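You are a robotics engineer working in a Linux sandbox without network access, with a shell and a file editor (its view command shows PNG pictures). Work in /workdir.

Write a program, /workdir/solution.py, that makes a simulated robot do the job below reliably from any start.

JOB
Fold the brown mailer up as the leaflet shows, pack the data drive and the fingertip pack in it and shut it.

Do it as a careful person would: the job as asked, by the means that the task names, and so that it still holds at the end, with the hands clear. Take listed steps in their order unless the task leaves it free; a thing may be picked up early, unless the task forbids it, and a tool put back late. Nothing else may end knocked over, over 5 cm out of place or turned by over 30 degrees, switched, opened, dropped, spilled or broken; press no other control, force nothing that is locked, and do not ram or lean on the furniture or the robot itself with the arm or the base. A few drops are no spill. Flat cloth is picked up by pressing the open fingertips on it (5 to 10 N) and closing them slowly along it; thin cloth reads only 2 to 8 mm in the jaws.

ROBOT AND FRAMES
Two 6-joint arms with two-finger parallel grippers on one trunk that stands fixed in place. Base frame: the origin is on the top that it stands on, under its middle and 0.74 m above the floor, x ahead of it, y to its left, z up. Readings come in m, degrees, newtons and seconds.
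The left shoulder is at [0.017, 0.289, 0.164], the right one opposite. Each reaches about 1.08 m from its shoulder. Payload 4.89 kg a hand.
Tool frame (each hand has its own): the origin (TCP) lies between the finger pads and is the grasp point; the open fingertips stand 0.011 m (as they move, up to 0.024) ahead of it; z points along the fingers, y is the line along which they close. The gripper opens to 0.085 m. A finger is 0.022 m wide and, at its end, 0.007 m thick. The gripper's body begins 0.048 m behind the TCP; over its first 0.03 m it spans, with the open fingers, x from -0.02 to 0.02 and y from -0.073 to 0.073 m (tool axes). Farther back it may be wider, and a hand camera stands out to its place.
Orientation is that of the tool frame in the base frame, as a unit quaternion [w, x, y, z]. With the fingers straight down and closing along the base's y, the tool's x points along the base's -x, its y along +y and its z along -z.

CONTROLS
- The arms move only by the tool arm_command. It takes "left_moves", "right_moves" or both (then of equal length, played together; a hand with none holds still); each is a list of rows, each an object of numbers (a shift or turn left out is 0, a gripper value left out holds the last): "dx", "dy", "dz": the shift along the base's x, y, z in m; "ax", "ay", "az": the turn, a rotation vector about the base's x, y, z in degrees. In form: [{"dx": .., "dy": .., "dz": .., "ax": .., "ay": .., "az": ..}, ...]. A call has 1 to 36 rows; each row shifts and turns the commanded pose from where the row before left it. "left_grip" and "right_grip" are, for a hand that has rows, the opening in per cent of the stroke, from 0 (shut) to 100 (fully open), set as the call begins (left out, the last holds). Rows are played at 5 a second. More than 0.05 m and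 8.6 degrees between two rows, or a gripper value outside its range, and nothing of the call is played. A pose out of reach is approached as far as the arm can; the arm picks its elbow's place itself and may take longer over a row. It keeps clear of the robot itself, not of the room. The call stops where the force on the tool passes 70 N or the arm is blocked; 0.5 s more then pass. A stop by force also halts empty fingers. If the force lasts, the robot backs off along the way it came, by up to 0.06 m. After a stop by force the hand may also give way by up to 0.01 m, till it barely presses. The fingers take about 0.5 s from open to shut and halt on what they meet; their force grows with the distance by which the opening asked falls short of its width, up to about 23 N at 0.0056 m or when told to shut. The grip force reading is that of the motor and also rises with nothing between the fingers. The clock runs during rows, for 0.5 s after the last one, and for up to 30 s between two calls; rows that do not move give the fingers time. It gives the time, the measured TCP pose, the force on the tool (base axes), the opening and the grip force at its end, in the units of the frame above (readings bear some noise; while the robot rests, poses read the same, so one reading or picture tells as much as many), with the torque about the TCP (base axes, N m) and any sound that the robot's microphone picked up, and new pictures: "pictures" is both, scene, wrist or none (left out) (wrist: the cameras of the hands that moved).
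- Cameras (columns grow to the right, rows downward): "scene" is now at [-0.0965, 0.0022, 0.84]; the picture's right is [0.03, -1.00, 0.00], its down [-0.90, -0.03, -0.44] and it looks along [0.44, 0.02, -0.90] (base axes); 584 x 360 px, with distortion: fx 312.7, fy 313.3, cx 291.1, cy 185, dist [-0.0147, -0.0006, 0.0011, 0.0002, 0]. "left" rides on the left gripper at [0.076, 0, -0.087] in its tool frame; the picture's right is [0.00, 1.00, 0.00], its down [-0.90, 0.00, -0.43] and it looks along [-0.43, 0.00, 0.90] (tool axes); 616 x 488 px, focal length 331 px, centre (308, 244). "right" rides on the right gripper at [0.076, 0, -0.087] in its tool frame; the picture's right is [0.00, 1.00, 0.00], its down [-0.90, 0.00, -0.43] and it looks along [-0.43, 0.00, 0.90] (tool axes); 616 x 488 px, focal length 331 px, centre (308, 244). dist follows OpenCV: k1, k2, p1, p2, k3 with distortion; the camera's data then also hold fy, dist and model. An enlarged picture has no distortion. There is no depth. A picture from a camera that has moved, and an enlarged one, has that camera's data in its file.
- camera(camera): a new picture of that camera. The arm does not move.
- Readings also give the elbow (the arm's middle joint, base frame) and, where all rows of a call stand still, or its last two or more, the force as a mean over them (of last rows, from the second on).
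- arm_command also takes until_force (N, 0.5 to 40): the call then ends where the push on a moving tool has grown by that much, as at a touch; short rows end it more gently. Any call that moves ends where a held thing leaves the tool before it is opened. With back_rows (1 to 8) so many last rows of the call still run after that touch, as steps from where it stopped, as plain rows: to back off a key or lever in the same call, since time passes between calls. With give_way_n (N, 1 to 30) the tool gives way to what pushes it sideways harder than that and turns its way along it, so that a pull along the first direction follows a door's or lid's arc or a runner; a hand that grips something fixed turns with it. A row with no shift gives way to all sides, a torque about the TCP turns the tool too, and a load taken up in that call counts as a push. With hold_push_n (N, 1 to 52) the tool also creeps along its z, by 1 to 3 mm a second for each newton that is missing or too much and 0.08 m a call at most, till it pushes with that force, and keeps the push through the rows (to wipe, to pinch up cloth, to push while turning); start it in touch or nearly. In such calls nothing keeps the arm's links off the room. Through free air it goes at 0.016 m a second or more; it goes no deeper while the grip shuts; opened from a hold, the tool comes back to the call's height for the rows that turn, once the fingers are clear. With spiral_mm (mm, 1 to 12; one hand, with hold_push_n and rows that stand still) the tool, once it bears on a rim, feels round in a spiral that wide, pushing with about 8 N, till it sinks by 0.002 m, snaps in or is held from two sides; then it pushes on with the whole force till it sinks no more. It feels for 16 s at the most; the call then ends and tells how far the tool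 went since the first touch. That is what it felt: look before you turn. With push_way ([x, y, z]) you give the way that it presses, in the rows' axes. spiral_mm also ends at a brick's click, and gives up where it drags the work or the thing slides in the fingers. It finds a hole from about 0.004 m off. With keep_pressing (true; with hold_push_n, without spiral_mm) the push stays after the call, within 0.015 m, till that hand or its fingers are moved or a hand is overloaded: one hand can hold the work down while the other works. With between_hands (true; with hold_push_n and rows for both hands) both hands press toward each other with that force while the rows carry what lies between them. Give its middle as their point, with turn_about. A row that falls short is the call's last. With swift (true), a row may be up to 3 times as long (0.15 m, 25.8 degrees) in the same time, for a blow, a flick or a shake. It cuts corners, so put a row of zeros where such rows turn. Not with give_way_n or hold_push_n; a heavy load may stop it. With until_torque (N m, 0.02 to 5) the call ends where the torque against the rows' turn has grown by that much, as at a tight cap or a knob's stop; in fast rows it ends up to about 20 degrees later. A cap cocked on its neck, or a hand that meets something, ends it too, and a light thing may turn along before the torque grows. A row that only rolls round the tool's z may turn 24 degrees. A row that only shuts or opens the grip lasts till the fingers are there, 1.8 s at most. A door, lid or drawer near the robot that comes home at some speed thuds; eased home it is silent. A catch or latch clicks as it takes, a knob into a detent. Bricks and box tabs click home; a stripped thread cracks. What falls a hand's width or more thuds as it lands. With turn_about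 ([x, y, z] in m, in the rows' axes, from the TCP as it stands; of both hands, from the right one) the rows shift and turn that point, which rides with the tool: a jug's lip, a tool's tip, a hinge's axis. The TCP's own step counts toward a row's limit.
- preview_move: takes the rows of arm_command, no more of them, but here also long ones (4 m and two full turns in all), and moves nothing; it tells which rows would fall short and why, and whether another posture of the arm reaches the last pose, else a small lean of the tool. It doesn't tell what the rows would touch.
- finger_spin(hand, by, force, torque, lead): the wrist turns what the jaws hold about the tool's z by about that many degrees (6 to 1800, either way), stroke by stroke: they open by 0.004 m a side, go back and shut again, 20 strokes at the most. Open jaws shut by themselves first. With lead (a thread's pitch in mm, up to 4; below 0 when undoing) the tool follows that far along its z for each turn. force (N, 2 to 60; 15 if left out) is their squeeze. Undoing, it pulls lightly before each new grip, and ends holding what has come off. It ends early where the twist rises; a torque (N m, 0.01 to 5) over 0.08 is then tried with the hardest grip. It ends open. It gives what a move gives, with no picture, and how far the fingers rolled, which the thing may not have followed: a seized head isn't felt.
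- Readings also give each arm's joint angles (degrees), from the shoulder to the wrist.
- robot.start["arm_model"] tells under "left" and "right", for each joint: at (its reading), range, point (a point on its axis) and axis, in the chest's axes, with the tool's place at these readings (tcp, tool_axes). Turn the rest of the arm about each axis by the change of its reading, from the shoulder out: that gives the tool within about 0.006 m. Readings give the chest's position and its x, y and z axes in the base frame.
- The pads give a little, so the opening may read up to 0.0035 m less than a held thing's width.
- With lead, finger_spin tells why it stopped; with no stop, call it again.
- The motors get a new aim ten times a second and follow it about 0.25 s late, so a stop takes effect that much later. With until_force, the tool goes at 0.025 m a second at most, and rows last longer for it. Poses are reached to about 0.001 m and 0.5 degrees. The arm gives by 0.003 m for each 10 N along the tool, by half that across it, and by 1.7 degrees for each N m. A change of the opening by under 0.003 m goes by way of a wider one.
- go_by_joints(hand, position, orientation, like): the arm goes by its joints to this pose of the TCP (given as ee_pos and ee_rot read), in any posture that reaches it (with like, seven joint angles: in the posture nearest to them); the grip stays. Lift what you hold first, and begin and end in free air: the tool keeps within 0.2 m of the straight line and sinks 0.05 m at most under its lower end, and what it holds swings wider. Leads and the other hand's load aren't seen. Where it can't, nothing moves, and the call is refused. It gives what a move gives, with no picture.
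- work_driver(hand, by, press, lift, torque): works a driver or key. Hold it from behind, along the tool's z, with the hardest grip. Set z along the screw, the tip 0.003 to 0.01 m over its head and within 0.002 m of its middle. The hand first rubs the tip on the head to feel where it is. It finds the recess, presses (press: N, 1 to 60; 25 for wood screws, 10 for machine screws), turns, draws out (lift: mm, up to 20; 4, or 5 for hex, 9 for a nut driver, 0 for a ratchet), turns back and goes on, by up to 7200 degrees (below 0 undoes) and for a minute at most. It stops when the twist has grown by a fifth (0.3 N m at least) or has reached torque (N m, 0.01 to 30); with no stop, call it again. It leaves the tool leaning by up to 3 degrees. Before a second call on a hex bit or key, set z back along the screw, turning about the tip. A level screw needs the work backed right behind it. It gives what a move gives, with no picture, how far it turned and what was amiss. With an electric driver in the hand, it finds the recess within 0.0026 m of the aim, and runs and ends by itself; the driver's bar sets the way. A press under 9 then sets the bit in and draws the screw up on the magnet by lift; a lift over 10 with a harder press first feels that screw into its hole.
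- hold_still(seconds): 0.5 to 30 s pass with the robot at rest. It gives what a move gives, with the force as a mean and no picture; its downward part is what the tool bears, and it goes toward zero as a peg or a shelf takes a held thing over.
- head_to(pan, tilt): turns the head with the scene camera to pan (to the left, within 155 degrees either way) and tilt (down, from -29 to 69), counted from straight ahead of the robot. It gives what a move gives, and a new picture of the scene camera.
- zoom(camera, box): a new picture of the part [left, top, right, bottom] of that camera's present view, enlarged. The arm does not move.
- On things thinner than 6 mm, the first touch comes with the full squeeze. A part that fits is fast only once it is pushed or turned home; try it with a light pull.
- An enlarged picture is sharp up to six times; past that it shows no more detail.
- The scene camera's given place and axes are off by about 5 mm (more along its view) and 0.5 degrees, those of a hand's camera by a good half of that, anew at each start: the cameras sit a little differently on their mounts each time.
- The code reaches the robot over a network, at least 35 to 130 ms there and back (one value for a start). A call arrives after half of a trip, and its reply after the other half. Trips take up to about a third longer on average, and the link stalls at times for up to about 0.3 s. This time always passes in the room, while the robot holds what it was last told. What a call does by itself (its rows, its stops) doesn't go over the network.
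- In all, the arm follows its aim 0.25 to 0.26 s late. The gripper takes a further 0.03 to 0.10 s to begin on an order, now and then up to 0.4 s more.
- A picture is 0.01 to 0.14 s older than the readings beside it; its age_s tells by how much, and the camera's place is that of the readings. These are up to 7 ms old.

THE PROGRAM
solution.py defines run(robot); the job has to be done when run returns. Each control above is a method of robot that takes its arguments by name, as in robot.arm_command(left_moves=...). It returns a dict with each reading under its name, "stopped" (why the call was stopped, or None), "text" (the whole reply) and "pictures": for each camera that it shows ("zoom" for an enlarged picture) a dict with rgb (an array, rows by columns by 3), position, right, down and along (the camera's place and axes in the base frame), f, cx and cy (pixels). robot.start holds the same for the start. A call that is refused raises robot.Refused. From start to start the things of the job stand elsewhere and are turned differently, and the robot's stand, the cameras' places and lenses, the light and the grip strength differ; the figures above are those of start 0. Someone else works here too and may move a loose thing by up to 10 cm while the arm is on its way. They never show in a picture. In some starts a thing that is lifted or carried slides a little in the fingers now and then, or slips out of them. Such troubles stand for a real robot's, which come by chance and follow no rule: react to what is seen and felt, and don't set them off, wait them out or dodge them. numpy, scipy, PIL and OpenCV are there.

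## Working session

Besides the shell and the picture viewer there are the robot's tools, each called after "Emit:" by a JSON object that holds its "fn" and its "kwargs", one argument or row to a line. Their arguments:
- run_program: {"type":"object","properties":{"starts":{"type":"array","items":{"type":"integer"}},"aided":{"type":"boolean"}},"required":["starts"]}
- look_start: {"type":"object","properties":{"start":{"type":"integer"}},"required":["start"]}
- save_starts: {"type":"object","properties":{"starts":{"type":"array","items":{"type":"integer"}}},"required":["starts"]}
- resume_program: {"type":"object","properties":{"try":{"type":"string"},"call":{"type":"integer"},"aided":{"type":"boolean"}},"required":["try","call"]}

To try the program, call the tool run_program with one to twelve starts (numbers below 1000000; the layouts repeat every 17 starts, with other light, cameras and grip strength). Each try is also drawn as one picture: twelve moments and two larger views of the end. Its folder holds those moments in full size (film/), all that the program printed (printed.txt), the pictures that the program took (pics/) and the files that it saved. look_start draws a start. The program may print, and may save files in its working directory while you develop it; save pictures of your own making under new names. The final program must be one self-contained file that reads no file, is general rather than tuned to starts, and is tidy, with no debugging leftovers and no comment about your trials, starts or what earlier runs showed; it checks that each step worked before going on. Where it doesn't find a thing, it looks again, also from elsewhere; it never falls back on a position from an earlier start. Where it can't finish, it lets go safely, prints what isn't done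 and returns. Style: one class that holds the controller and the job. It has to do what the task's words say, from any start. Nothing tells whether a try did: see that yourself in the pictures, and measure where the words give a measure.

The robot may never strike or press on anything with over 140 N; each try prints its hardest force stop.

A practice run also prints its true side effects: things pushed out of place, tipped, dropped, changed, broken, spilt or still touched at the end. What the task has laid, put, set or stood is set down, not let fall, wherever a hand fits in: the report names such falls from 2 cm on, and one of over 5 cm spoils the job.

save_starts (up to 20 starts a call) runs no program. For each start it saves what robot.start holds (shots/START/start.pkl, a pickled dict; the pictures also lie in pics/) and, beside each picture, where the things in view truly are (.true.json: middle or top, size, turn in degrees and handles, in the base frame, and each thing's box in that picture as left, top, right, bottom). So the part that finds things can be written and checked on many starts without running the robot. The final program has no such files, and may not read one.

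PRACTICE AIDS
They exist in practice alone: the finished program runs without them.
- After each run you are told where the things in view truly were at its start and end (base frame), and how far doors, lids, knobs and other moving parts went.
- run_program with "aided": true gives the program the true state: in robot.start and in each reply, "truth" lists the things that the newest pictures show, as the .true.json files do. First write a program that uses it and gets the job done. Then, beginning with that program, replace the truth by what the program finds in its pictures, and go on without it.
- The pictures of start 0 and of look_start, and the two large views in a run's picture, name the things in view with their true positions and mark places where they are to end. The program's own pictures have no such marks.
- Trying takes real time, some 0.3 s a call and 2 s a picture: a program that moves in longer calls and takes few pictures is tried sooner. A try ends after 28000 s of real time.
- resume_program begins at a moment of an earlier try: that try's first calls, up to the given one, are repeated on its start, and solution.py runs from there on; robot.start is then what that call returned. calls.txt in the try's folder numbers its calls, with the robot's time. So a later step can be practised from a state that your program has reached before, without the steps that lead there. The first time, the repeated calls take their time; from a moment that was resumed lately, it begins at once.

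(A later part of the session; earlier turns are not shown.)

Emit:
{"fn": "run_program", "kwargs": {
  "starts": [1003,1004,1005,1006,1007,1008,1009,1010,1011],
  "aided": false
}}

```text
start 1003: the program ran to its end; ended at 735 s after 340 calls; force stops 0; side effects: none; picture: runs/054_start1003/film.png
truly, at the start (base frame, m): brown mailer middle [0.309, -0.043, 0.002], turned 115.0 degrees; data drive middle [0.298, -0.397, 0.008], turned 86.0 degrees; brown mailer inside top [0.305, -0.045, 0.003], turned 115.0 degrees; fingertip pack middle [0.193, 0.295, 0.01], turned -58.0 degrees; brown mailer front wall middle [0.397, -0.001, 0.002], turned to 0.0 degrees (shut 90.0, open 0.0); brown mailer left inner wall middle [0.398, -0.232, 0.002], turned to 0.0 degrees (shut 90.0, open 0.0); brown mailer right front ear middle [0.338, 0.12, 0.002], turned to -0.0 degrees (shut 90.0, open 0.0); brown mailer left front ear middle [0.454, -0.124, 0.002], turned to -0.0 degrees (shut 90.0, open 0.0); brown mailer left wall top middle [0.383, -0.201, 0.002], turned to 0.0 degrees (shut 90.0, open 0.0); brown mailer left outer wall middle [0.368, -0.17, 0.002], turned to 0.0 degrees (shut 90.0, open 0.0); brown mailer right outer wall middle [0.249, 0.083, 0.002], turned to 0.0 degrees (shut 90.0, open 0.0); brown mailer right wall top middle [0.234, 0.115, 0.002], turned to 0.0 degrees (shut 90.0, open 0.0)
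truly, at the end (base frame, m): brown mailer middle [0.353, 0.001, 0.002], turned 90.0 degrees; brown mailer right wall top middle [0.353, 0.107, 0.064], turned to 93.3 degrees (shut 90.0, open 0.0); brown mailer left wall top middle [0.353, -0.104, 0.064], turned to 91.2 degrees (shut 90.0, open 0.0); brown mailer right outer wall middle [0.353, 0.11, 0.033], turned to 89.6 degrees (shut 90.0, open 0.0); brown mailer left outer wall middle [0.353, -0.107, 0.033], turned to 89.6 degrees (shut 90.0, open 0.0); brown mailer right inner wall middle [0.353, 0.103, 0.033], turned to 86.0 degrees (shut 90.0, open 0.0); brown mailer right lid wing middle [0.354, 0.097, 0.039], turned to 93.6 degrees (shut 90.0, open 0.0); brown mailer left inner wall middle [0.353, -0.1, 0.033], turned to 88.1 degrees (shut 90.0, open 0.0); brown mailer left lid wing middle [0.354, -0.094, 0.039], turned to 93.7 degrees (shut 90.0, open 0.0); brown mailer lid middle [0.353, 0.001, 0.062], turned to 90.8 degrees (shut 90.0, open 0.0); brown mailer front wall middle [0.421, 0.001, 0.033], turned to 88.5 degrees (shut 90.0, open 0.0); brown mailer tuck flap middle [0.417, 0.001, 0.032], turned to 88.8 degrees (shut 90.0, open 0.0); brown mailer back wall middle [0.287, 0.001, 0.033], turned to 91.2 degrees (shut 90.0, open 0.0)
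truly, parts that move: brown mailer front wall turns from 90 (shut) to 0 (open) degrees: 0 at the start, -0.6 to 134 on the way, 88.5 at the end; brown mailer left inner wall turns from 90 (shut) to 0 (open) degrees: 0 at the start, 0 to 108.9 on the way, 88.1 at the end; brown mailer right front ear turns from 90 (shut) to 0 (open) degrees: -0 at the start, -0 to 148.8 on the way, 89.6 at the end; brown mailer left front ear turns from 90 (shut) to 0 (open) degrees: -0 at the start, -2.6 to 151 on the way, 89.6 at the end; brown mailer left wall top turns from 90 (shut) to 0 (open) degrees: 0 at the start, 0 to 99.3 on the way, 91.2 at the end; brown mailer left outer wall turns from 90 (shut) to 0 (open) degrees: 0 at the start, -3.1 to 90.4 on the way, 89.6 at the end; brown mailer right outer wall turns from 90 (shut) to 0 (open) degrees: 0 at the start, 0 to 90.4 on the way, 89.6 at the end; brown mailer right wall top turns from 90 (shut) to 0 (open) degrees: 0 at the start, 0 to 99.1 on the way, 93.3 at the end
While packing the fingertip pack: stopped in row 23 (left hand): the held thing left the tool; the commanded pose is now the measured one
The mailer is folded, packed and shut.

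start 1004: the program ran to its end; ended at 746 s after 350 calls; force stops 0; side effects: none; picture: runs/054_start1004/film.png
truly, at the start (base frame, m): brown mailer middle [0.269, 0.108, 0.002], turned 76.0 degrees; data drive middle [0.294, -0.283, 0.008], turned 77.0 degrees; brown mailer inside top [0.265, 0.109, 0.003], turned 76.0 degrees; fingertip pack middle [0.216, 0.434, 0.01], turned -118.0 degrees; brown mailer left front ear middle [0.33, -0.046, 0.002], turned to -0.0 degrees (shut 90.0, open 0.0); brown mailer front wall middle [0.364, 0.084, 0.002], turned to 0.0 degrees (shut 90.0, open 0.0); brown mailer right front ear middle [0.396, 0.215, 0.002], turned to -0.0 degrees (shut 90.0, open 0.0); brown mailer left outer wall middle [0.235, -0.027, 0.002], turned to 0.0 degrees (shut 90.0, open 0.0); brown mailer left wall top middle [0.226, -0.061, 0.002], turned to 0.0 degrees (shut 90.0, open 0.0); brown mailer left inner wall middle [0.218, -0.094, 0.002], turned to 0.0 degrees (shut 90.0, open 0.0)
truly, at the end (base frame, m): brown mailer middle [0.357, -0.003, 0.002], turned 90.0 degrees; brown mailer left wall top middle [0.357, -0.108, 0.065], turned to 86.1 degrees (shut 90.0, open 0.0); brown mailer right wall top middle [0.357, 0.103, 0.065], turned to 88.9 degrees (shut 90.0, open 0.0); brown mailer left outer wall middle [0.357, -0.111, 0.033], turned to 89.6 degrees (shut 90.0, open 0.0); brown mailer left lid wing middle [0.358, -0.099, 0.04], turned to 92.1 degrees (shut 90.0, open 0.0); brown mailer left inner wall middle [0.357, -0.104, 0.034], turned to 93.3 degrees (shut 90.0, open 0.0); brown mailer right outer wall middle [0.357, 0.106, 0.033], turned to 89.6 degrees (shut 90.0, open 0.0); brown mailer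 right lid wing middle [0.358, 0.093, 0.04], turned to 92.8 degrees (shut 90.0, open 0.0); brown mailer right inner wall middle [0.357, 0.099, 0.034], turned to 90.4 degrees (shut 90.0, open 0.0); brown mailer lid middle [0.357, -0.003, 0.063], turned to 89.9 degrees (shut 90.0, open 0.0); brown mailer tuck flap middle [0.421, -0.003, 0.034], turned to 89.7 degrees (shut 90.0, open 0.0); brown mailer front wall middle [0.424, -0.003, 0.033], turned to 88.6 degrees (shut 90.0, open 0.0); brown mailer back wall middle [0.291, -0.002, 0.033], turned to 91.2 degrees (shut 90.0, open 0.0)
truly, parts that move: brown mailer left front ear turns from 90 (shut) to 0 (open) degrees: -0 at the start, -0 to 149.5 on the way, 89.6 at the end; brown mailer front wall turns from 90 (shut) to 0 (open) degrees: 0 at the start, 0 to 134.1 on the way, 88.6 at the end; brown mailer right front ear turns from 90 (shut) to 0 (open) degrees: -0 at the start, -1.8 to 152.7 on the way, 89.6 at the end; brown mailer left outer wall turns from 90 (shut) to 0 (open) degrees: 0 at the start, -1 to 90.4 on the way, 89.6 at the end; brown mailer left wall top turns from 90 (shut) to 0 (open) degrees: 0 at the start, 0 to 98.9 on the way, 86.1 at the end; brown mailer left inner wall turns from 90 (shut) to 0 (open) degrees: 0 at the start, 0 to 109.4 on the way, 93.3 at the end; brown mailer right outer wall turns from 90 (shut) to 0 (open) degrees: 0 at the start, -2.2 to 90.4 on the way, 89.6 at the end; brown mailer right wall top turns from 90 (shut) to 0 (open) degrees: 0 at the start, 0 to 99 on the way, 88.9 at the end
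The mailer is folded, packed and shut.

start 1005: the program ran to its end; ended at 739 s after 336 calls; force stops 0; side effects: none; picture: runs/054_start1005/film.png
truly, at the start (base frame, m): brown mailer middle [0.278, -0.135, 0.002], turned 64.0 degrees; brown mailer inside top [0.274, -0.133, 0.003], turned 64.0 degrees; fingertip pack middle [0.318, 0.262, 0.01], turned 113.0 degrees; brown mailer right front ear middle [0.424, -0.056, 0.002], turned to -0.0 degrees (shut 90.0, open 0.0); brown mailer right inner wall middle [0.369, 0.053, 0.002], turned to 0.0 degrees (shut 90.0, open 0.0); brown mailer right wall top middle [0.354, 0.022, 0.002], turned to 0.0 degrees (shut 90.0, open 0.0); brown mailer right outer wall middle [0.339, -0.009, 0.002], turned to 0.0 degrees (shut 90.0, open 0.0); brown mailer front wall middle [0.366, -0.178, 0.002], turned to 0.0 degrees (shut 90.0, open 0.0); brown mailer right back ear middle [0.25, 0.029, 0.002], turned to 0.0 degrees (shut 90.0, open 0.0)
truly, at the end (base frame, m): brown mailer middle [0.367, -0.002, 0.002], turned 90.0 degrees; brown mailer right wall top middle [0.367, 0.104, 0.065], turned to 90.4 degrees (shut 90.0, open 0.0); brown mailer left wall top middle [0.368, -0.107, 0.064], turned to 93.0 degrees (shut 90.0, open 0.0); brown mailer right outer wall middle [0.367, 0.107, 0.033], turned to 89.6 degrees (shut 90.0, open 0.0); brown mailer left outer wall middle [0.368, -0.11, 0.033], turned to 89.6 degrees (shut 90.0, open 0.0); brown mailer left lid wing middle [0.369, -0.098, 0.04], turned to 92.2 degrees (shut 90.0, open 0.0); brown mailer right lid wing middle [0.368, 0.094, 0.04], turned to 92.4 degrees (shut 90.0, open 0.0); brown mailer right inner wall middle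 [0.367, 0.1, 0.033], turned to 88.9 degrees (shut 90.0, open 0.0); brown mailer left inner wall middle [0.368, -0.103, 0.033], turned to 86.3 degrees (shut 90.0, open 0.0); brown mailer lid middle [0.367, -0.002, 0.063], turned to 89.8 degrees (shut 90.0, open 0.0); brown mailer tuck flap middle [0.431, -0.001, 0.034], turned to 89.8 degrees (shut 90.0, open 0.0); brown mailer front wall middle [0.434, -0.001, 0.033], turned to 88.6 degrees (shut 90.0, open 0.0); brown mailer back wall middle [0.301, -0.002, 0.033], turned to 91.2 degrees (shut 90.0, open 0.0)
truly, parts that move: brown mailer right front ear turns from 90 (shut) to 0 (open) degrees: -0 at the start, -0 to 150.1 on the way, 89.6 at the end; brown mailer right inner wall turns from 90 (shut) to 0 (open) degrees: 0 at the start, 0 to 108.7 on the way, 88.9 at the end; brown mailer right wall top turns from 90 (shut) to 0 (open) degrees: 0 at the start, 0 to 99.1 on the way, 90.4 at the end; brown mailer right outer wall turns from 90 (shut) to 0 (open) degrees: 0 at the start, -1.1 to 90.4 on the way, 89.6 at the end; brown mailer front wall turns from 90 (shut) to 0 (open) degrees: 0 at the start, -1.1 to 133.9 on the way, 88.6 at the end; brown mailer right back ear turns from 90 (shut) to 0 (open) degrees: 0 at the start, -35.4 to 148.6 on the way, 89.6 at the end; brown mailer left front ear turns from 90 (shut) to 0 (open) degrees: -0 at the start, -5.3 to 152 on the way, 89.6 at the end; brown mailer left outer wall turns from 90 (shut) to 0 (open) degrees: 0 at the start, -2.7 to 90.4 on the way, 89.6 at the end
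While packing the fingertip pack: the fingertip pack is not where it was
The mailer is folded, packed and shut.

start 1006: the program ran to its end; ended at 687 s after 314 calls; force stops 0; side effects: none; picture: runs/054_start1006/film.png
truly, at the start (base frame, m): brown mailer middle [0.184, -0.084, 0.002], turned 80.0 degrees; data drive middle [0.236, -0.417, 0.008], turned 20.0 degrees; brown mailer inside top [0.18, -0.083, 0.003], turned 80.0 degrees; fingertip pack middle [0.13, 0.278, 0.01], turned 111.0 degrees; brown mailer right front ear middle [0.303, 0.032, 0.002], turned to -0.0 degrees (shut 90.0, open 0.0); brown mailer front wall middle [0.281, -0.101, 0.002], turned to 0.0 degrees (shut 90.0, open 0.0); brown mailer right wall top middle [0.215, 0.088, 0.002], turned to 0.0 degrees (shut 90.0, open 0.0); brown mailer right outer wall middle [0.209, 0.054, 0.002], turned to 0.0 degrees (shut 90.0, open 0.0); brown mailer right inner wall middle [0.221, 0.122, 0.002], turned to 0.0 degrees (shut 90.0, open 0.0)
truly, at the end (base frame, m): brown mailer middle [0.266, -0.003, 0.002], turned 90.0 degrees; brown mailer left wall top middle [0.266, -0.108, 0.064], turned to 91.7 degrees (shut 90.0, open 0.0); brown mailer right wall top middle [0.267, 0.102, 0.065], turned to 89.2 degrees (shut 90.0, open 0.0); brown mailer left outer wall middle [0.266, -0.112, 0.033], turned to 89.6 degrees (shut 90.0, open 0.0); brown mailer right outer wall middle [0.267, 0.106, 0.033], turned to 89.6 degrees (shut 90.0, open 0.0); brown mailer left lid wing middle [0.267, -0.099, 0.039], turned to 92.3 degrees (shut 90.0, open 0.0); brown mailer left inner wall middle [0.266, -0.104, 0.033], turned to 87.6 degrees (shut 90.0, open 0.0);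 brown mailer right lid wing middle [0.267, 0.092, 0.039], turned to 93.8 degrees (shut 90.0, open 0.0); brown mailer right inner wall middle [0.267, 0.098, 0.034], turned to 90.1 degrees (shut 90.0, open 0.0); brown mailer front wall middle [0.334, -0.003, 0.033], turned to 88.4 degrees (shut 90.0, open 0.0); brown mailer tuck flap middle [0.33, -0.003, 0.033], turned to 89.2 degrees (shut 90.0, open 0.0); brown mailer lid middle [0.266, -0.003, 0.063], turned to 90.4 degrees (shut 90.0, open 0.0)
truly, parts that move: brown mailer right front ear turns from 90 (shut) to 0 (open) degrees: -0 at the start, -1.7 to 152.6 on the way, 89.6 at the end; brown mailer front wall turns from 90 (shut) to 0 (open) degrees: 0 at the start, -0.6 to 134.8 on the way, 88.4 at the end; brown mailer right wall top turns from 90 (shut) to 0 (open) degrees: 0 at the start, -0.1 to 99.2 on the way, 89.2 at the end; brown mailer right outer wall turns from 90 (shut) to 0 (open) degrees: 0 at the start, -2.5 to 90.4 on the way, 89.6 at the end; brown mailer right inner wall turns from 90 (shut) to 0 (open) degrees: 0 at the start, 0 to 108.7 on the way, 90.1 at the end; brown mailer left front ear turns from 90 (shut) to 0 (open) degrees: -0 at the start, -0.5 to 149.7 on the way, 89.6 at the end; brown mailer left outer wall turns from 90 (shut) to 0 (open) degrees: 0 at the start, -0.9 to 90.4 on the way, 89.6 at the end; brown mailer left wall top turns from 90 (shut) to 0 (open) degrees: 0 at the start, 0 to 98.9 on the way, 91.7 at the end
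The mailer is folded, packed and shut.

start 1007: the program ran to its end; ended at 786 s after 349 calls; force stops 0; side effects: none; picture: runs/054_start1007/film.png
truly, at the start (base frame, m): brown mailer middle [0.297, 0.178, 0.002], turned 60.0 degrees; data drive middle [0.06, -0.16, 0.008], turned 110.0 degrees; brown mailer inside top [0.293, 0.18, 0.003], turned 60.0 degrees; fingertip pack middle [0.237, 0.571, 0.01], turned -157.0 degrees; brown mailer front wall middle [0.381, 0.129, 0.002], turned to 0.0 degrees (shut 90.0, open 0.0); brown mailer left front ear middle [0.313, 0.012, 0.002], turned to -0.0 degrees (shut 90.0, open 0.0); brown mailer right front ear middle [0.448, 0.246, 0.002], turned to -0.0 degrees (shut 90.0, open 0.0); brown mailer left outer wall middle [0.227, 0.056, 0.002], turned to 0.0 degrees (shut 90.0, open 0.0); brown mailer left wall top middle [0.209, 0.026, 0.002], turned to 0.0 degrees (shut 90.0, open 0.0); brown mailer left inner wall middle [0.192, -0.004, 0.002], turned to 0.0 degrees (shut 90.0, open 0.0); brown mailer right outer wall middle [0.367, 0.299, 0.002], turned to 0.0 degrees (shut 90.0, open 0.0); brown mailer right wall top middle [0.384, 0.329, 0.002], turned to 0.0 degrees (shut 90.0, open 0.0); brown mailer back wall middle [0.212, 0.227, 0.002], turned to -0.0 degrees (shut 90.0, open 0.0); brown mailer left back ear middle [0.146, 0.109, 0.002], turned to 0.0 degrees (shut 90.0, open 0.0)
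truly, at the end (base frame, m): brown mailer middle [0.36, -0.002, 0.002], turned 90.0 degrees; brown mailer left wall top middle [0.36, -0.107, 0.064], turned to 92.2 degrees (shut 90.0, open 0.0); brown mailer right wall top middle [0.36, 0.104, 0.065], turned to 88.0 degrees (shut 90.0, open 0.0); brown mailer left outer wall middle [0.36, -0.11, 0.033], turned to 89.6 degrees (shut 90.0, open 0.0); brown mailer right outer wall middle [0.36, 0.107, 0.033], turned to 89.6 degrees (shut 90.0, open 0.0); brown mailer left lid wing middle [0.36, -0.098, 0.039], turned to 91.4 degrees (shut 90.0, open 0.0); brown mailer left inner wall middle [0.36, -0.103, 0.033], turned to 87.2 degrees (shut 90.0, open 0.0); brown mailer right inner wall middle [0.36, 0.1, 0.034], turned to 91.3 degrees (shut 90.0, open 0.0); brown mailer right lid wing middle [0.361, 0.095, 0.039], turned to 91.6 degrees (shut 90.0, open 0.0); brown mailer lid middle [0.36, -0.002, 0.062], turned to 90.8 degrees (shut 90.0, open 0.0); brown mailer front wall middle [0.427, -0.002, 0.033], turned to 88.6 degrees (shut 90.0, open 0.0); brown mailer tuck flap middle [0.424, -0.002, 0.032], turned to 88.8 degrees (shut 90.0, open 0.0); brown mailer back wall middle [0.294, -0.001, 0.033], turned to 91.2 degrees (shut 90.0, open 0.0)
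truly, parts that move: brown mailer front wall turns from 90 (shut) to 0 (open) degrees: 0 at the start, -0.1 to 134.3 on the way, 88.6 at the end; brown mailer left front ear turns from 90 (shut) to 0 (open) degrees: -0 at the start, -0 to 149.9 on the way, 89.6 at the end; brown mailer right front ear turns from 90 (shut) to 0 (open) degrees: -0 at the start, -2.7 to 150.5 on the way, 89.6 at the end; brown mailer left outer wall turns from 90 (shut) to 0 (open) degrees: 0 at the start, -1.1 to 90.4 on the way, 89.6 at the end; brown mailer left wall top turns from 90 (shut) to 0 (open) degrees: 0 at the start, -0.1 to 99.2 on the way, 92.2 at the end; brown mailer left inner wall turns from 90 (shut) to 0 (open) degrees: 0 at the start, -0.1 to 109.5 on the way, 87.2 at the end; brown mailer right outer wall turns from 90 (shut) to 0 (open) degrees: 0 at the start, -2.4 to 90.4 on the way, 89.6 at the end; brown mailer right wall top turns from 90 (shut) to 0 (open) degrees: 0 at the start, 0 to 99 on the way, 88 at the end
The mailer is folded, packed and shut.

start 1008: the program ran to its end; ended at 830 s after 383 calls; force stops 0; side effects: none; picture: runs/054_start1008/film.png
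truly, at the start (base frame, m): brown mailer middle [0.227, 0.051, 0.002], turned 108.0 degrees; data drive middle [0.226, -0.377, 0.008], turned 58.0 degrees; brown mailer inside top [0.223, 0.05, 0.003], turned 108.0 degrees; fingertip pack middle [0.206, 0.379, 0.01], turned 145.0 degrees; brown mailer right front ear middle [0.278, 0.209, 0.002], turned to -0.0 degrees (shut 90.0, open 0.0); brown mailer front wall middle [0.32, 0.081, 0.002], turned to 0.0 degrees (shut 90.0, open 0.0); brown mailer left front ear middle [0.361, -0.048, 0.002], turned to -0.0 degrees (shut 90.0, open 0.0); brown mailer left inner wall middle [0.291, -0.148, 0.002], turned to 0.0 degrees (shut 90.0, open 0.0); brown mailer left wall top middle [0.281, -0.115, 0.002], turned to 0.0 degrees (shut 90.0, open 0.0); brown mailer right outer wall middle [0.184, 0.184, 0.002], turned to 0.0 degrees (shut 90.0, open 0.0); brown mailer right wall top middle [0.174, 0.218, 0.002], turned to 0.0 degrees (shut 90.0, open 0.0); brown mailer right inner wall middle [0.163, 0.25, 0.002], turned to 0.0 degrees (shut 90.0, open 0.0); brown mailer left outer wall middle [0.27, -0.082, 0.002], turned to 0.0 degrees (shut 90.0, open 0.0)
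truly, at the end (base frame, m): brown mailer middle [0.32, -0.001, 0.002], turned 89.0 degrees; brown mailer right wall top middle [0.322, 0.104, 0.065], turned to 90.3 degrees (shut 90.0, open 0.0); brown mailer left wall top middle [0.317, -0.106, 0.064], turned to 91.5 degrees (shut 90.0, open 0.0); brown mailer right outer wall middle [0.322, 0.107, 0.033], turned to 89.6 degrees (shut 90.0, open 0.0); brown mailer left outer wall middle [0.317, -0.11, 0.033], turned to 89.6 degrees (shut 90.0, open 0.0); brown mailer right lid wing middle [0.322, 0.095, 0.039], turned to 92.9 degrees (shut 90.0, open 0.0); brown mailer right inner wall middle [0.322, 0.1, 0.033], turned to 89.1 degrees (shut 90.0, open 0.0); brown mailer left lid wing middle [0.318, -0.097, 0.039], turned to 93.4 degrees (shut 90.0, open 0.0); brown mailer left inner wall middle [0.317, -0.102, 0.033], turned to 87.9 degrees (shut 90.0, open 0.0); brown mailer lid middle [0.319, -0.001, 0.063], turned to 90.1 degrees (shut 90.0, open 0.0); brown mailer front wall middle [0.387, -0.003, 0.033], turned to 88.5 degrees (shut 90.0, open 0.0); brown mailer tuck flap middle [0.384, -0.002, 0.033], turned to 89.5 degrees (shut 90.0, open 0.0); brown mailer back wall middle [0.254, 0.0, 0.033], turned to 91.2 degrees (shut 90.0, open 0.0)
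truly, parts that move: brown mailer right front ear turns from 90 (shut) to 0 (open) degrees: -0 at the start, -0 to 150.5 on the way, 89.6 at the end; brown mailer front wall turns from 90 (shut) to 0 (open) degrees: 0 at the start, 0 to 134.1 on the way, 88.5 at the end; brown mailer left front ear turns from 90 (shut) to 0 (open) degrees: -0 at the start, -4.9 to 151.1 on the way, 89.6 at the end; brown mailer left inner wall turns from 90 (shut) to 0 (open) degrees: 0 at the start, 0 to 109.1 on the way, 87.9 at the end; brown mailer left wall top turns from 90 (shut) to 0 (open) degrees: 0 at the start, -0.1 to 99 on the way, 91.5 at the end; brown mailer right outer wall turns from 90 (shut) to 0 (open) degrees: 0 at the start, -0.2 to 90.4 on the way, 89.6 at the end; brown mailer right wall top turns from 90 (shut) to 0 (open) degrees: 0 at the start, 0 to 98.8 on the way, 90.3 at the end; brown mailer right inner wall turns from 90 (shut) to 0 (open) degrees: 0 at the start, 0 to 103.8 on the way, 89.1 at the end
While packing the fingertip pack: stopped in row 21 (left hand): the held thing left the tool; the commanded pose is now the measured one
The mailer is folded, packed and shut.

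start 1009: the program ran to its end; ended at 763 s after 339 calls; force stops 0; side effects: none; picture: runs/054_start1009/film.png
truly, at the start (base frame, m): brown mailer middle [0.261, -0.047, 0.002], turned 70.0 degrees; brown mailer inside top [0.258, -0.045, 0.003], turned 70.0 degrees; fingertip pack middle [0.162, 0.283, 0.01], turned -114.0 degrees; brown mailer right front ear middle [0.399, 0.046, 0.002], turned to -0.0 degrees (shut 90.0, open 0.0); brown mailer right inner wall middle [0.334, 0.15, 0.002], turned to 0.0 degrees (shut 90.0, open 0.0); brown mailer right wall top middle [0.322, 0.117, 0.002], turned to 0.0 degrees (shut 90.0, open 0.0); brown mailer right outer wall middle [0.31, 0.085, 0.002], turned to 0.0 degrees (shut 90.0, open 0.0); brown mailer front wall middle [0.353, -0.081, 0.002], turned to 0.0 degrees (shut 90.0, open 0.0)
truly, at the end (base frame, m): brown mailer middle [0.311, -0.001, 0.002], turned 88.0 degrees; brown mailer left wall top middle [0.307, -0.107, 0.065], turned to 88.0 degrees (shut 90.0, open 0.0); brown mailer right wall top middle [0.314, 0.104, 0.064], turned to 93.3 degrees (shut 90.0, open 0.0); brown mailer left outer wall middle [0.307, -0.11, 0.033], turned to 89.6 degrees (shut 90.0, open 0.0); brown mailer right outer wall middle [0.314, 0.107, 0.033], turned to 89.6 degrees (shut 90.0, open 0.0); brown mailer left inner wall middle [0.307, -0.103, 0.034], turned to 91.3 degrees (shut 90.0, open 0.0); brown mailer left lid wing middle [0.308, -0.097, 0.039], turned to 93.2 degrees (shut 90.0, open 0.0); brown mailer right lid wing middle [0.314, 0.094, 0.039], turned to 93.0 degrees (shut 90.0, open 0.0); brown mailer right inner wall middle [0.314, 0.1, 0.033], turned to 86.1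 degrees (shut 90.0, open 0.0); brown mailer front wall middle [0.378, -0.003, 0.033], turned to 88.8 degrees (shut 90.0, open 0.0); brown mailer lid middle [0.31, -0.001, 0.062], turned to 90.7 degrees (shut 90.0, open 0.0); brown mailer tuck flap middle [0.374, -0.003, 0.032], turned to 88.9 degrees (shut 90.0, open 0.0); brown mailer back wall middle [0.245, 0.001, 0.033], turned to 91.2 degrees (shut 90.0, open 0.0)
truly, parts that move: brown mailer right front ear turns from 90 (shut) to 0 (open) degrees: -0 at the start, -1.7 to 151.5 on the way, 89.6 at the end; brown mailer right inner wall turns from 90 (shut) to 0 (open) degrees: 0 at the start, 0 to 108.1 on the way, 86.1 at the end; brown mailer right wall top turns from 90 (shut) to 0 (open) degrees: 0 at the start, -0.1 to 99.2 on the way, 93.3 at the end; brown mailer right outer wall turns from 90 (shut) to 0 (open) degrees: 0 at the start, -3.3 to 90.4 on the way, 89.6 at the end; brown mailer front wall turns from 90 (shut) to 0 (open) degrees: 0 at the start, -0.1 to 134.2 on the way, 88.8 at the end; brown mailer left front ear turns from 90 (shut) to 0 (open) degrees: -0 at the start, -0 to 150.4 on the way, 89.6 at the end; brown mailer right back ear turns from 90 (shut) to 0 (open) degrees: 0 at the start, -39.2 to 146.3 on the way, 89.6 at the end; brown mailer left outer wall turns from 90 (shut) to 0 (open) degrees: 0 at the start, -0.8 to 90.4 on the way, 89.6 at the end
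While packing the fingertip pack: the fingertip pack is not in the jaws
The mailer is folded, packed and shut.

start 1010: the program ran to its end; ended at 956 s after 420 calls; force stops 0; side effects: none; picture: runs/054_start1010/film.png
truly, at the start (base frame, m): brown mailer middle [0.25, 0.056, 0.002], turned 102.0 degrees; data drive middle [0.082, -0.269, 0.008], turned -84.0 degrees; brown mailer inside top [0.246, 0.055, 0.003], turned 102.0 degrees; fingertip pack middle [0.288, 0.357, 0.01], turned -80.0 degrees; brown mailer left front ear middle [0.373, -0.056, 0.002], turned to -0.0 degrees (shut 90.0, open 0.0); brown mailer front wall middle [0.346, 0.076, 0.002], turned to 0.0 degrees (shut 90.0, open 0.0); brown mailer left wall top middle [0.286, -0.115, 0.002], turned to 0.0 degrees (shut 90.0, open 0.0); brown mailer left inner wall middle [0.294, -0.148, 0.002], turned to 0.0 degrees (shut 90.0, open 0.0); brown mailer left outer wall middle [0.279, -0.081, 0.002], turned to 0.0 degrees (shut 90.0, open 0.0); brown mailer right front ear middle [0.317, 0.208, 0.002], turned to -0.0 degrees (shut 90.0, open 0.0)
truly, at the end (base frame, m): brown mailer middle [0.301, 0.002, 0.002], turned 89.0 degrees; brown mailer right wall top middle [0.303, 0.107, 0.065], turned to 90.2 degrees (shut 90.0, open 0.0); brown mailer left wall top middle [0.3, -0.104, 0.065], turned to 89.5 degrees (shut 90.0, open 0.0); brown mailer right outer wall middle [0.303, 0.11, 0.033], turned to 89.6 degrees (shut 90.0, open 0.0); brown mailer right lid wing middle [0.304, 0.098, 0.039], turned to 92.2 degrees (shut 90.0, open 0.0); brown mailer left outer wall middle [0.3, -0.107, 0.033], turned to 89.6 degrees (shut 90.0, open 0.0); brown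 mailer right inner wall middle [0.303, 0.103, 0.033], turned to 89.1 degrees (shut 90.0, open 0.0); brown mailer left lid wing middle [0.301, -0.094, 0.039], turned to 93.5 degrees (shut 90.0, open 0.0); brown mailer left inner wall middle [0.3, -0.1, 0.034], turned to 89.9 degrees (shut 90.0, open 0.0); brown mailer lid middle [0.301, 0.002, 0.063], turned to 90.1 degrees (shut 90.0, open 0.0); brown mailer front wall middle [0.369, 0.001, 0.033], turned to 88.6 degrees (shut 90.0, open 0.0); brown mailer tuck flap middle [0.365, 0.001, 0.033], turned to 89.5 degrees (shut 90.0, open 0.0); brown mailer back wall middle [0.236, 0.002, 0.033], turned to 91.2 degrees (shut 90.0, open 0.0)
truly, parts that move: brown mailer left front ear turns from 90 (shut) to 0 (open) degrees: -0 at the start, -2.9 to 154 on the way, 89.6 at the end; brown mailer front wall turns from 90 (shut) to 0 (open) degrees: 0 at the start, -0.8 to 134.2 on the way, 88.6 at the end; brown mailer left wall top turns from 90 (shut) to 0 (open) degrees: 0 at the start, 0 to 99.1 on the way, 89.5 at the end; brown mailer left inner wall turns from 90 (shut) to 0 (open) degrees: 0 at the start, 0 to 108.8 on the way, 89.9 at the end; brown mailer left outer wall turns from 90 (shut) to 0 (open) degrees: 0 at the start, -5.4 to 90.4 on the way, 89.6 at the end; brown mailer right front ear turns from 90 (shut) to 0 (open) degrees: -0 at the start, -0 to 152.9 on the way, 89.6 at the end; brown mailer right outer wall turns from 90 (shut) to 0 (open) degrees: 0 at the start, -0.1 to 90.4 on the way, 89.6 at the end; brown mailer right wall top turns from 90 (shut) to 0 (open) degrees: 0 at the start, 0 to 99.4 on the way, 90.2 at the end
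While packing the fingertip pack: stopped in row 31 (left hand): the held thing left the tool; the commanded pose is now the measured one
The mailer is folded, packed and shut.

start 1011: the program ran to its end; ended at 744 s after 342 calls; force stops 0; side effects: none; picture: runs/054_start1011/film.png
truly, at the start (base frame, m): brown mailer middle [0.213, -0.011, 0.002], turned 72.0 degrees; data drive middle [0.203, -0.366, 0.008], turned -79.0 degrees; brown mailer inside top [0.209, -0.01, 0.003], turned 72.0 degrees; fingertip pack middle [0.166, 0.289, 0.01], turned 148.0 degrees; brown mailer right front ear middle [0.346, 0.088, 0.002], turned to -0.0 degrees (shut 90.0, open 0.0); brown mailer right inner wall middle [0.276, 0.188, 0.002], turned to 0.0 degrees (shut 90.0, open 0.0); brown mailer right wall top middle [0.266, 0.155, 0.002], turned to 0.0 degrees (shut 90.0, open 0.0); brown mailer left front ear middle [0.264, -0.169, 0.002], turned to -0.0 degrees (shut 90.0, open 0.0); brown mailer right outer wall middle [0.255, 0.122, 0.002], turned to 0.0 degrees (shut 90.0, open 0.0); brown mailer front wall middle [0.306, -0.041, 0.002], turned to 0.0 degrees (shut 90.0, open 0.0); brown mailer left outer wall middle [0.17, -0.145, 0.002], turned to 0.0 degrees (shut 90.0, open 0.0); brown mailer left wall top middle [0.16, -0.178, 0.002], turned to 0.0 degrees (shut 90.0, open 0.0)
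truly, at the end (base frame, m): brown mailer middle [0.309, 0.004, 0.002], turned 89.0 degrees; brown mailer right wall top middle [0.312, 0.109, 0.065], turned to 90.8 degrees (shut 90.0, open 0.0); brown mailer left wall top middle [0.307, -0.101, 0.064], turned to 93.1 degrees (shut 90.0, open 0.0); brown mailer right outer wall middle [0.312, 0.112, 0.033], turned to 89.6 degrees (shut 90.0, open 0.0); brown mailer right lid wing middle [0.312, 0.1, 0.039], turned to 92.7 degrees (shut 90.0, open 0.0); brown mailer right inner wall middle [0.312, 0.105, 0.033], turned to 88.5 degrees (shut 90.0, open 0.0); brown mailer left outer wall middle [0.307, -0.105, 0.033], turned to 89.6 degrees (shut 90.0, open 0.0); brown mailer left lid wing middle [0.308, -0.092, 0.039], turned to 92.7 degrees (shut 90.0, open 0.0); brown mailer left inner wall middle [0.307, -0.098, 0.033], turned to 86.2 degrees (shut 90.0, open 0.0); brown mailer lid middle [0.309, 0.004, 0.063], turned to 90.5 degrees (shut 90.0, open 0.0); brown mailer front wall middle [0.376, 0.002, 0.033], turned to 88.8 degrees (shut 90.0, open 0.0); brown mailer tuck flap middle [0.373, 0.002, 0.033], turned to 89.2 degrees (shut 90.0, open 0.0); brown mailer back wall middle [0.243, 0.005, 0.033], turned to 91.2 degrees (shut 90.0, open 0.0)
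truly, parts that move: brown mailer right front ear turns from 90 (shut) to 0 (open) degrees: -0 at the start, -0.2 to 152 on the way, 89.6 at the end; brown mailer right inner wall turns from 90 (shut) to 0 (open) degrees: 0 at the start, 0 to 110.2 on the way, 88.5 at the end; brown mailer right wall top turns from 90 (shut) to 0 (open) degrees: 0 at the start, 0 to 99 on the way, 90.8 at the end; brown mailer left front ear turns from 90 (shut) to 0 (open) degrees: -0 at the start, -1.9 to 150.5 on the way, 89.6 at the end; brown mailer right outer wall turns from 90 (shut) to 0 (open) degrees: 0 at the start, 0 to 90.4 on the way, 89.6 at the end; brown mailer front wall turns from 90 (shut) to 0 (open) degrees: 0 at the start, -0.4 to 134.4 on the way, 88.8 at the end; brown mailer left outer wall turns from 90 (shut) to 0 (open) degrees: 0 at the start, -2.2 to 90.4 on the way, 89.6 at the end; brown mailer left wall top turns from 90 (shut) to 0 (open) degrees: 0 at the start, -0.1 to 98.8 on the way, 93.1 at the end
The mailer is folded, packed and shut.
```

```bash
cd /workdir; cmp solution.py tmp/final_054.py && echo same; grep -c " ok " tmp/d3_b.txt; grep BAD tmp/d3_b.txt | cut -c1-520; for s in 1003 1008 1010; do ls runs/054_start$s/pics | grep png | tail -44 | tr '\n' ' '; echo; done
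```

```text
same
74
374 BAD 438 [285. -20.  27.] [ 215. -417.  131.] [335. 244. -66.] side -1 y 30 n42 way []; d:R(45, 0, 0, 0)t180->[ 300. -405.    0.]; MOVED to [377. 115.  94.] in fold_end_walls; side -1 y 30 n13 way ['f']; f:L(25, 180, 0, 0)t0->[300. 405.   0.]; d:R(25, 180, 0, 0)t0->[339. -35.   0.]; f:L(25, 180, 0, 0)t0->[339.  35.   0.] cpu 13 While folding the front and back walls: the blank is not at the edge of the table  
231_right.png 232_zoom.png 247_right.png 249_left.png 250_right.png 251_zoom.png 256_left.png 257_zoom.png 271_left.png 272_right.png 273_zoom.png 276_left.png 278_zoom.png 281_left.png 282_zoom.png 296_left.png 298_left.png 299_right.png 300_zoom.png 302_zoom.png 306_zoom.png 319_left.png 320_right.png 321_zoom.png 322_left.png 323_right.png 324_zoom.png 326_zoom.png 329_zoom.png 342_left.png 343_right.png 344_zoom.png 345_left.png 346_right.png 347_zoom.png 349_zoom.png 352_zoom.png 359_left.png 360_zoom.png 363_left.png 364_zoom.png 384_left.png 385_right.png 386_zoom.png 
284_right.png 285_zoom.png 288_left.png 289_zoom.png 292_right.png 293_zoom.png 296_left.png 297_zoom.png 302_left.png 303_zoom.png 316_zoom.png 319_left.png 320_zoom.png 325_left.png 326_zoom.png 341_left.png 343_left.png 344_right.png 345_zoom.png 347_zoom.png 351_zoom.png 363_left.png 364_right.png 365_zoom.png 366_left.png 367_right.png 368_zoom.png 371_zoom.png 374_zoom.png 386_left.png 387_right.png 388_zoom.png 389_left.png 391_right.png 392_zoom.png 394_zoom.png 397_zoom.png 403_left.png 404_zoom.png 407_left.png 408_zoom.png 430_left.png 431_right.png 432_zoom.png 
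306_zoom.png 319_left.png 320_right.png 321_zoom.png 324_left.png 327_zoom.png 329_left.png 330_zoom.png 335_right.png 336_zoom.png 351_zoom.png 353_left.png 354_zoom.png 360_left.png 361_zoom.png 375_left.png 378_left.png 379_right.png 380_zoom.png 382_zoom.png 385_zoom.png 397_left.png 398_right.png 399_zoom.png 401_left.png 402_right.png 403_zoom.png 405_zoom.png 408_zoom.png 420_left.png 421_right.png 422_zoom.png 423_left.png 425_right.png 426_zoom.png 428_zoom.png 431_zoom.png 437_left.png 438_zoom.png 441_left.png 442_zoom.png 464_left.png 465_right.png 466_zoom.png 
```

View /workdir/runs/054_start1010/film.png

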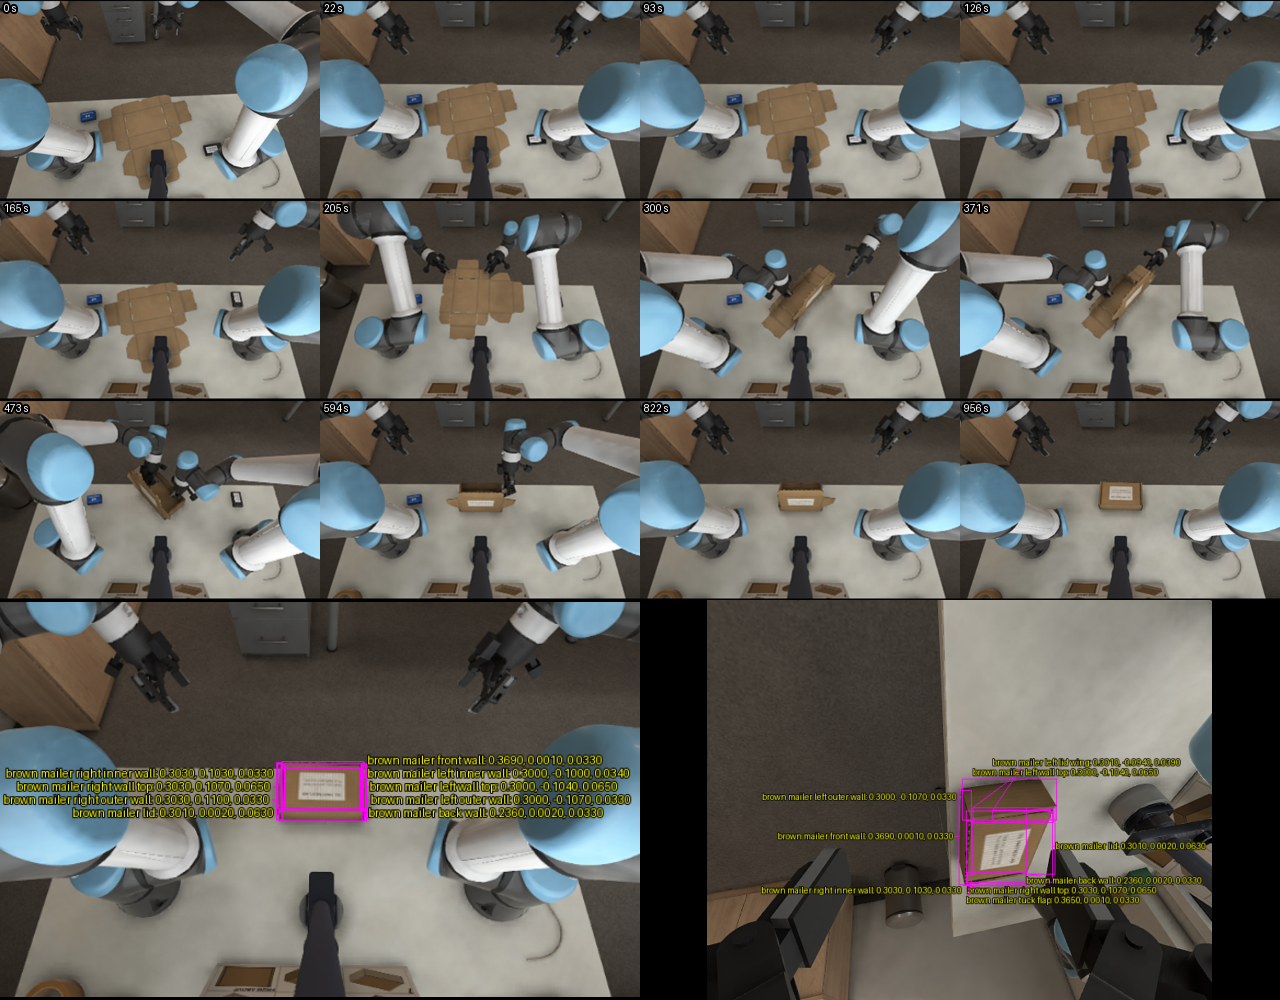

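```bash
cd /workdir; ls; cmp solution.py tmp/final_054.py && echo same; ls runs 2>/dev/null | tail -15
```

```text
__pycache__
arm.py
dry.py
dry2.py
dry3.py
edge.py
exp.py
exp_full.py
exp_side1.py
fitprev.py
geo.py
last.sh
lg.sh
lib.py
lib_v2.py
mk.sh
mont.py
pics
rect.py
res.sh
runs
shots
sm.py
solution.py
src
src_043
src_045pre
src_048
src_050
src_054
start0
tmp
same
053_start143
053_start150
053_start151
053_start152
053_start153
053_start154
054_start1003
054_start1004
054_start1005
054_start1006
054_start1007
054_start1008
054_start1009
054_start1010
054_start1011
```

```bash
cd /workdir; for s in 1003 1004 1005 1006 1007 1008 1009 1010 1011; do echo == $s; ls runs/054_start$s/pics | grep png | tr '\n' ' ' | tail -c 600; echo; done; cat mont.py
```

```text
== 1003
.png 226_zoom.png 231_right.png 232_zoom.png 247_right.png 249_left.png 250_right.png 251_zoom.png 256_left.png 257_zoom.png 271_left.png 272_right.png 273_zoom.png 276_left.png 278_zoom.png 281_left.png 282_zoom.png 296_left.png 298_left.png 299_right.png 300_zoom.png 302_zoom.png 306_zoom.png 319_left.png 320_right.png 321_zoom.png 322_left.png 323_right.png 324_zoom.png 326_zoom.png 329_zoom.png 342_left.png 343_right.png 344_zoom.png 345_left.png 346_right.png 347_zoom.png 349_zoom.png 352_zoom.png 359_left.png 360_zoom.png 363_left.png 364_zoom.png 384_left.png 385_right.png 386_zoom.png 
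== 1004
png 219_left.png 220_right.png 221_zoom.png 242_zoom.png 249_zoom.png 256_left.png 257_right.png 258_zoom.png 263_right.png 264_zoom.png 279_right.png 281_left.png 282_right.png 283_zoom.png 288_left.png 289_zoom.png 304_left.png 306_left.png 307_right.png 308_zoom.png 310_zoom.png 313_zoom.png 326_left.png 327_right.png 328_zoom.png 329_left.png 330_right.png 331_zoom.png 333_zoom.png 337_zoom.png 349_left.png 350_right.png 351_zoom.png 352_left.png 353_right.png 354_zoom.png 357_zoom.png 360_zoom.png 366_left.png 367_zoom.png 370_left.png 371_zoom.png 393_left.png 394_right.png 395_zoom.png 
== 1005
.png 228_zoom.png 232_right.png 233_zoom.png 249_right.png 251_left.png 252_right.png 253_zoom.png 258_left.png 259_zoom.png 264_left.png 265_right.png 266_zoom.png 269_left.png 271_zoom.png 276_left.png 277_zoom.png 292_left.png 294_left.png 295_right.png 296_zoom.png 298_zoom.png 302_zoom.png 314_left.png 315_right.png 316_zoom.png 317_left.png 319_right.png 320_zoom.png 322_zoom.png 325_zoom.png 338_left.png 339_right.png 340_zoom.png 341_left.png 342_right.png 343_zoom.png 345_zoom.png 348_zoom.png 355_left.png 356_zoom.png 359_left.png 360_zoom.png 381_left.png 382_right.png 383_zoom.png 
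== 1006
png 184_left.png 185_right.png 186_zoom.png 208_zoom.png 215_zoom.png 223_left.png 224_right.png 225_zoom.png 229_right.png 230_zoom.png 245_right.png 247_left.png 248_right.png 249_zoom.png 253_left.png 254_zoom.png 268_left.png 270_left.png 271_right.png 272_zoom.png 274_zoom.png 277_zoom.png 290_left.png 291_right.png 292_zoom.png 293_left.png 294_right.png 295_zoom.png 297_zoom.png 301_zoom.png 314_left.png 315_right.png 316_zoom.png 317_left.png 318_right.png 319_zoom.png 321_zoom.png 324_zoom.png 330_left.png 331_zoom.png 335_left.png 336_zoom.png 357_left.png 358_right.png 359_zoom.png 
== 1007
png 222_left.png 223_right.png 224_zoom.png 246_zoom.png 252_zoom.png 260_left.png 261_right.png 262_zoom.png 266_right.png 267_zoom.png 283_right.png 285_left.png 286_right.png 287_zoom.png 291_left.png 292_zoom.png 307_left.png 309_left.png 310_right.png 311_zoom.png 314_zoom.png 317_zoom.png 330_left.png 331_right.png 332_zoom.png 333_left.png 334_right.png 335_zoom.png 337_zoom.png 340_zoom.png 353_left.png 354_right.png 355_zoom.png 356_left.png 357_right.png 358_zoom.png 360_zoom.png 363_zoom.png 370_left.png 371_zoom.png 374_left.png 375_zoom.png 395_left.png 396_right.png 397_zoom.png 
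== 1008
ft.png 280_zoom.png 284_right.png 285_zoom.png 288_left.png 289_zoom.png 292_right.png 293_zoom.png 296_left.png 297_zoom.png 302_left.png 303_zoom.png 316_zoom.png 319_left.png 320_zoom.png 325_left.png 326_zoom.png 341_left.png 343_left.png 344_right.png 345_zoom.png 347_zoom.png 351_zoom.png 363_left.png 364_right.png 365_zoom.png 366_left.png 367_right.png 368_zoom.png 371_zoom.png 374_zoom.png 386_left.png 387_right.png 388_zoom.png 389_left.png 391_right.png 392_zoom.png 394_zoom.png 397_zoom.png 403_left.png 404_zoom.png 407_left.png 408_zoom.png 430_left.png 431_right.png 432_zoom.png 
== 1009
.png 221_zoom.png 225_right.png 226_zoom.png 242_right.png 244_left.png 245_right.png 246_zoom.png 251_left.png 252_zoom.png 264_left.png 265_right.png 266_zoom.png 270_left.png 272_zoom.png 276_left.png 277_zoom.png 293_left.png 295_left.png 296_right.png 297_zoom.png 299_zoom.png 302_zoom.png 315_left.png 316_right.png 317_zoom.png 318_left.png 319_right.png 320_zoom.png 322_zoom.png 325_zoom.png 338_left.png 339_right.png 340_zoom.png 341_left.png 342_right.png 343_zoom.png 345_zoom.png 348_zoom.png 355_left.png 356_zoom.png 359_left.png 360_zoom.png 382_left.png 383_right.png 384_zoom.png 
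== 1010
om.png 305_left.png 306_zoom.png 319_left.png 320_right.png 321_zoom.png 324_left.png 327_zoom.png 329_left.png 330_zoom.png 335_right.png 336_zoom.png 351_zoom.png 353_left.png 354_zoom.png 360_left.png 361_zoom.png 375_left.png 378_left.png 379_right.png 380_zoom.png 382_zoom.png 385_zoom.png 397_left.png 398_right.png 399_zoom.png 401_left.png 402_right.png 403_zoom.png 405_zoom.png 408_zoom.png 420_left.png 421_right.png 422_zoom.png 423_left.png 425_right.png 426_zoom.png 428_zoom.png 431_zoom.png 437_left.png 438_zoom.png 441_left.png 442_zoom.png 464_left.png 465_right.png 466_zoom.png 
== 1011
png 212_left.png 213_right.png 214_zoom.png 236_zoom.png 242_zoom.png 250_left.png 251_right.png 252_zoom.png 256_right.png 258_zoom.png 273_right.png 275_left.png 276_right.png 277_zoom.png 281_left.png 282_zoom.png 298_left.png 300_left.png 301_right.png 302_zoom.png 304_zoom.png 307_zoom.png 320_left.png 321_right.png 322_zoom.png 323_left.png 324_right.png 325_zoom.png 327_zoom.png 330_zoom.png 343_left.png 344_right.png 345_zoom.png 346_left.png 347_right.png 348_zoom.png 350_zoom.png 353_zoom.png 360_left.png 361_zoom.png 364_left.png 365_zoom.png 386_left.png 387_right.png 388_zoom.png 
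import cv2,sys,numpy as np,os
def mont(fs,out,cols=3,w=None):
    ims=[cv2.imread(f) for f in fs]
    w=w or ims[0].shape[1]
    ims=[cv2.resize(i,(w,int(i.shape[0]*w/i.shape[1])),interpolation=cv2.INTER_AREA) for i in ims]
    h=max(i.shape[0] for i in ims)
    o=[]
    for f,i in zip(fs,ims):
        c=np.zeros((h,w,3),np.uint8); c[:i.shape[0]]=i
        cv2.putText(c,os.path.basename(f)[:-4],(3,14),0,0.5,(0,255,255),1); o.append(c)
    while len(o)%cols: o.append(o[0]*0)
    cv2.imwrite(out,np.vstack([np.hstack(o[r:r+cols]) for r in range(0,len(o),cols)]))
if __name__=='__main__':
    mont(sys.argv[3:],'tmp/a.png',int(sys.argv[1]),int(sys.argv[2]))
```

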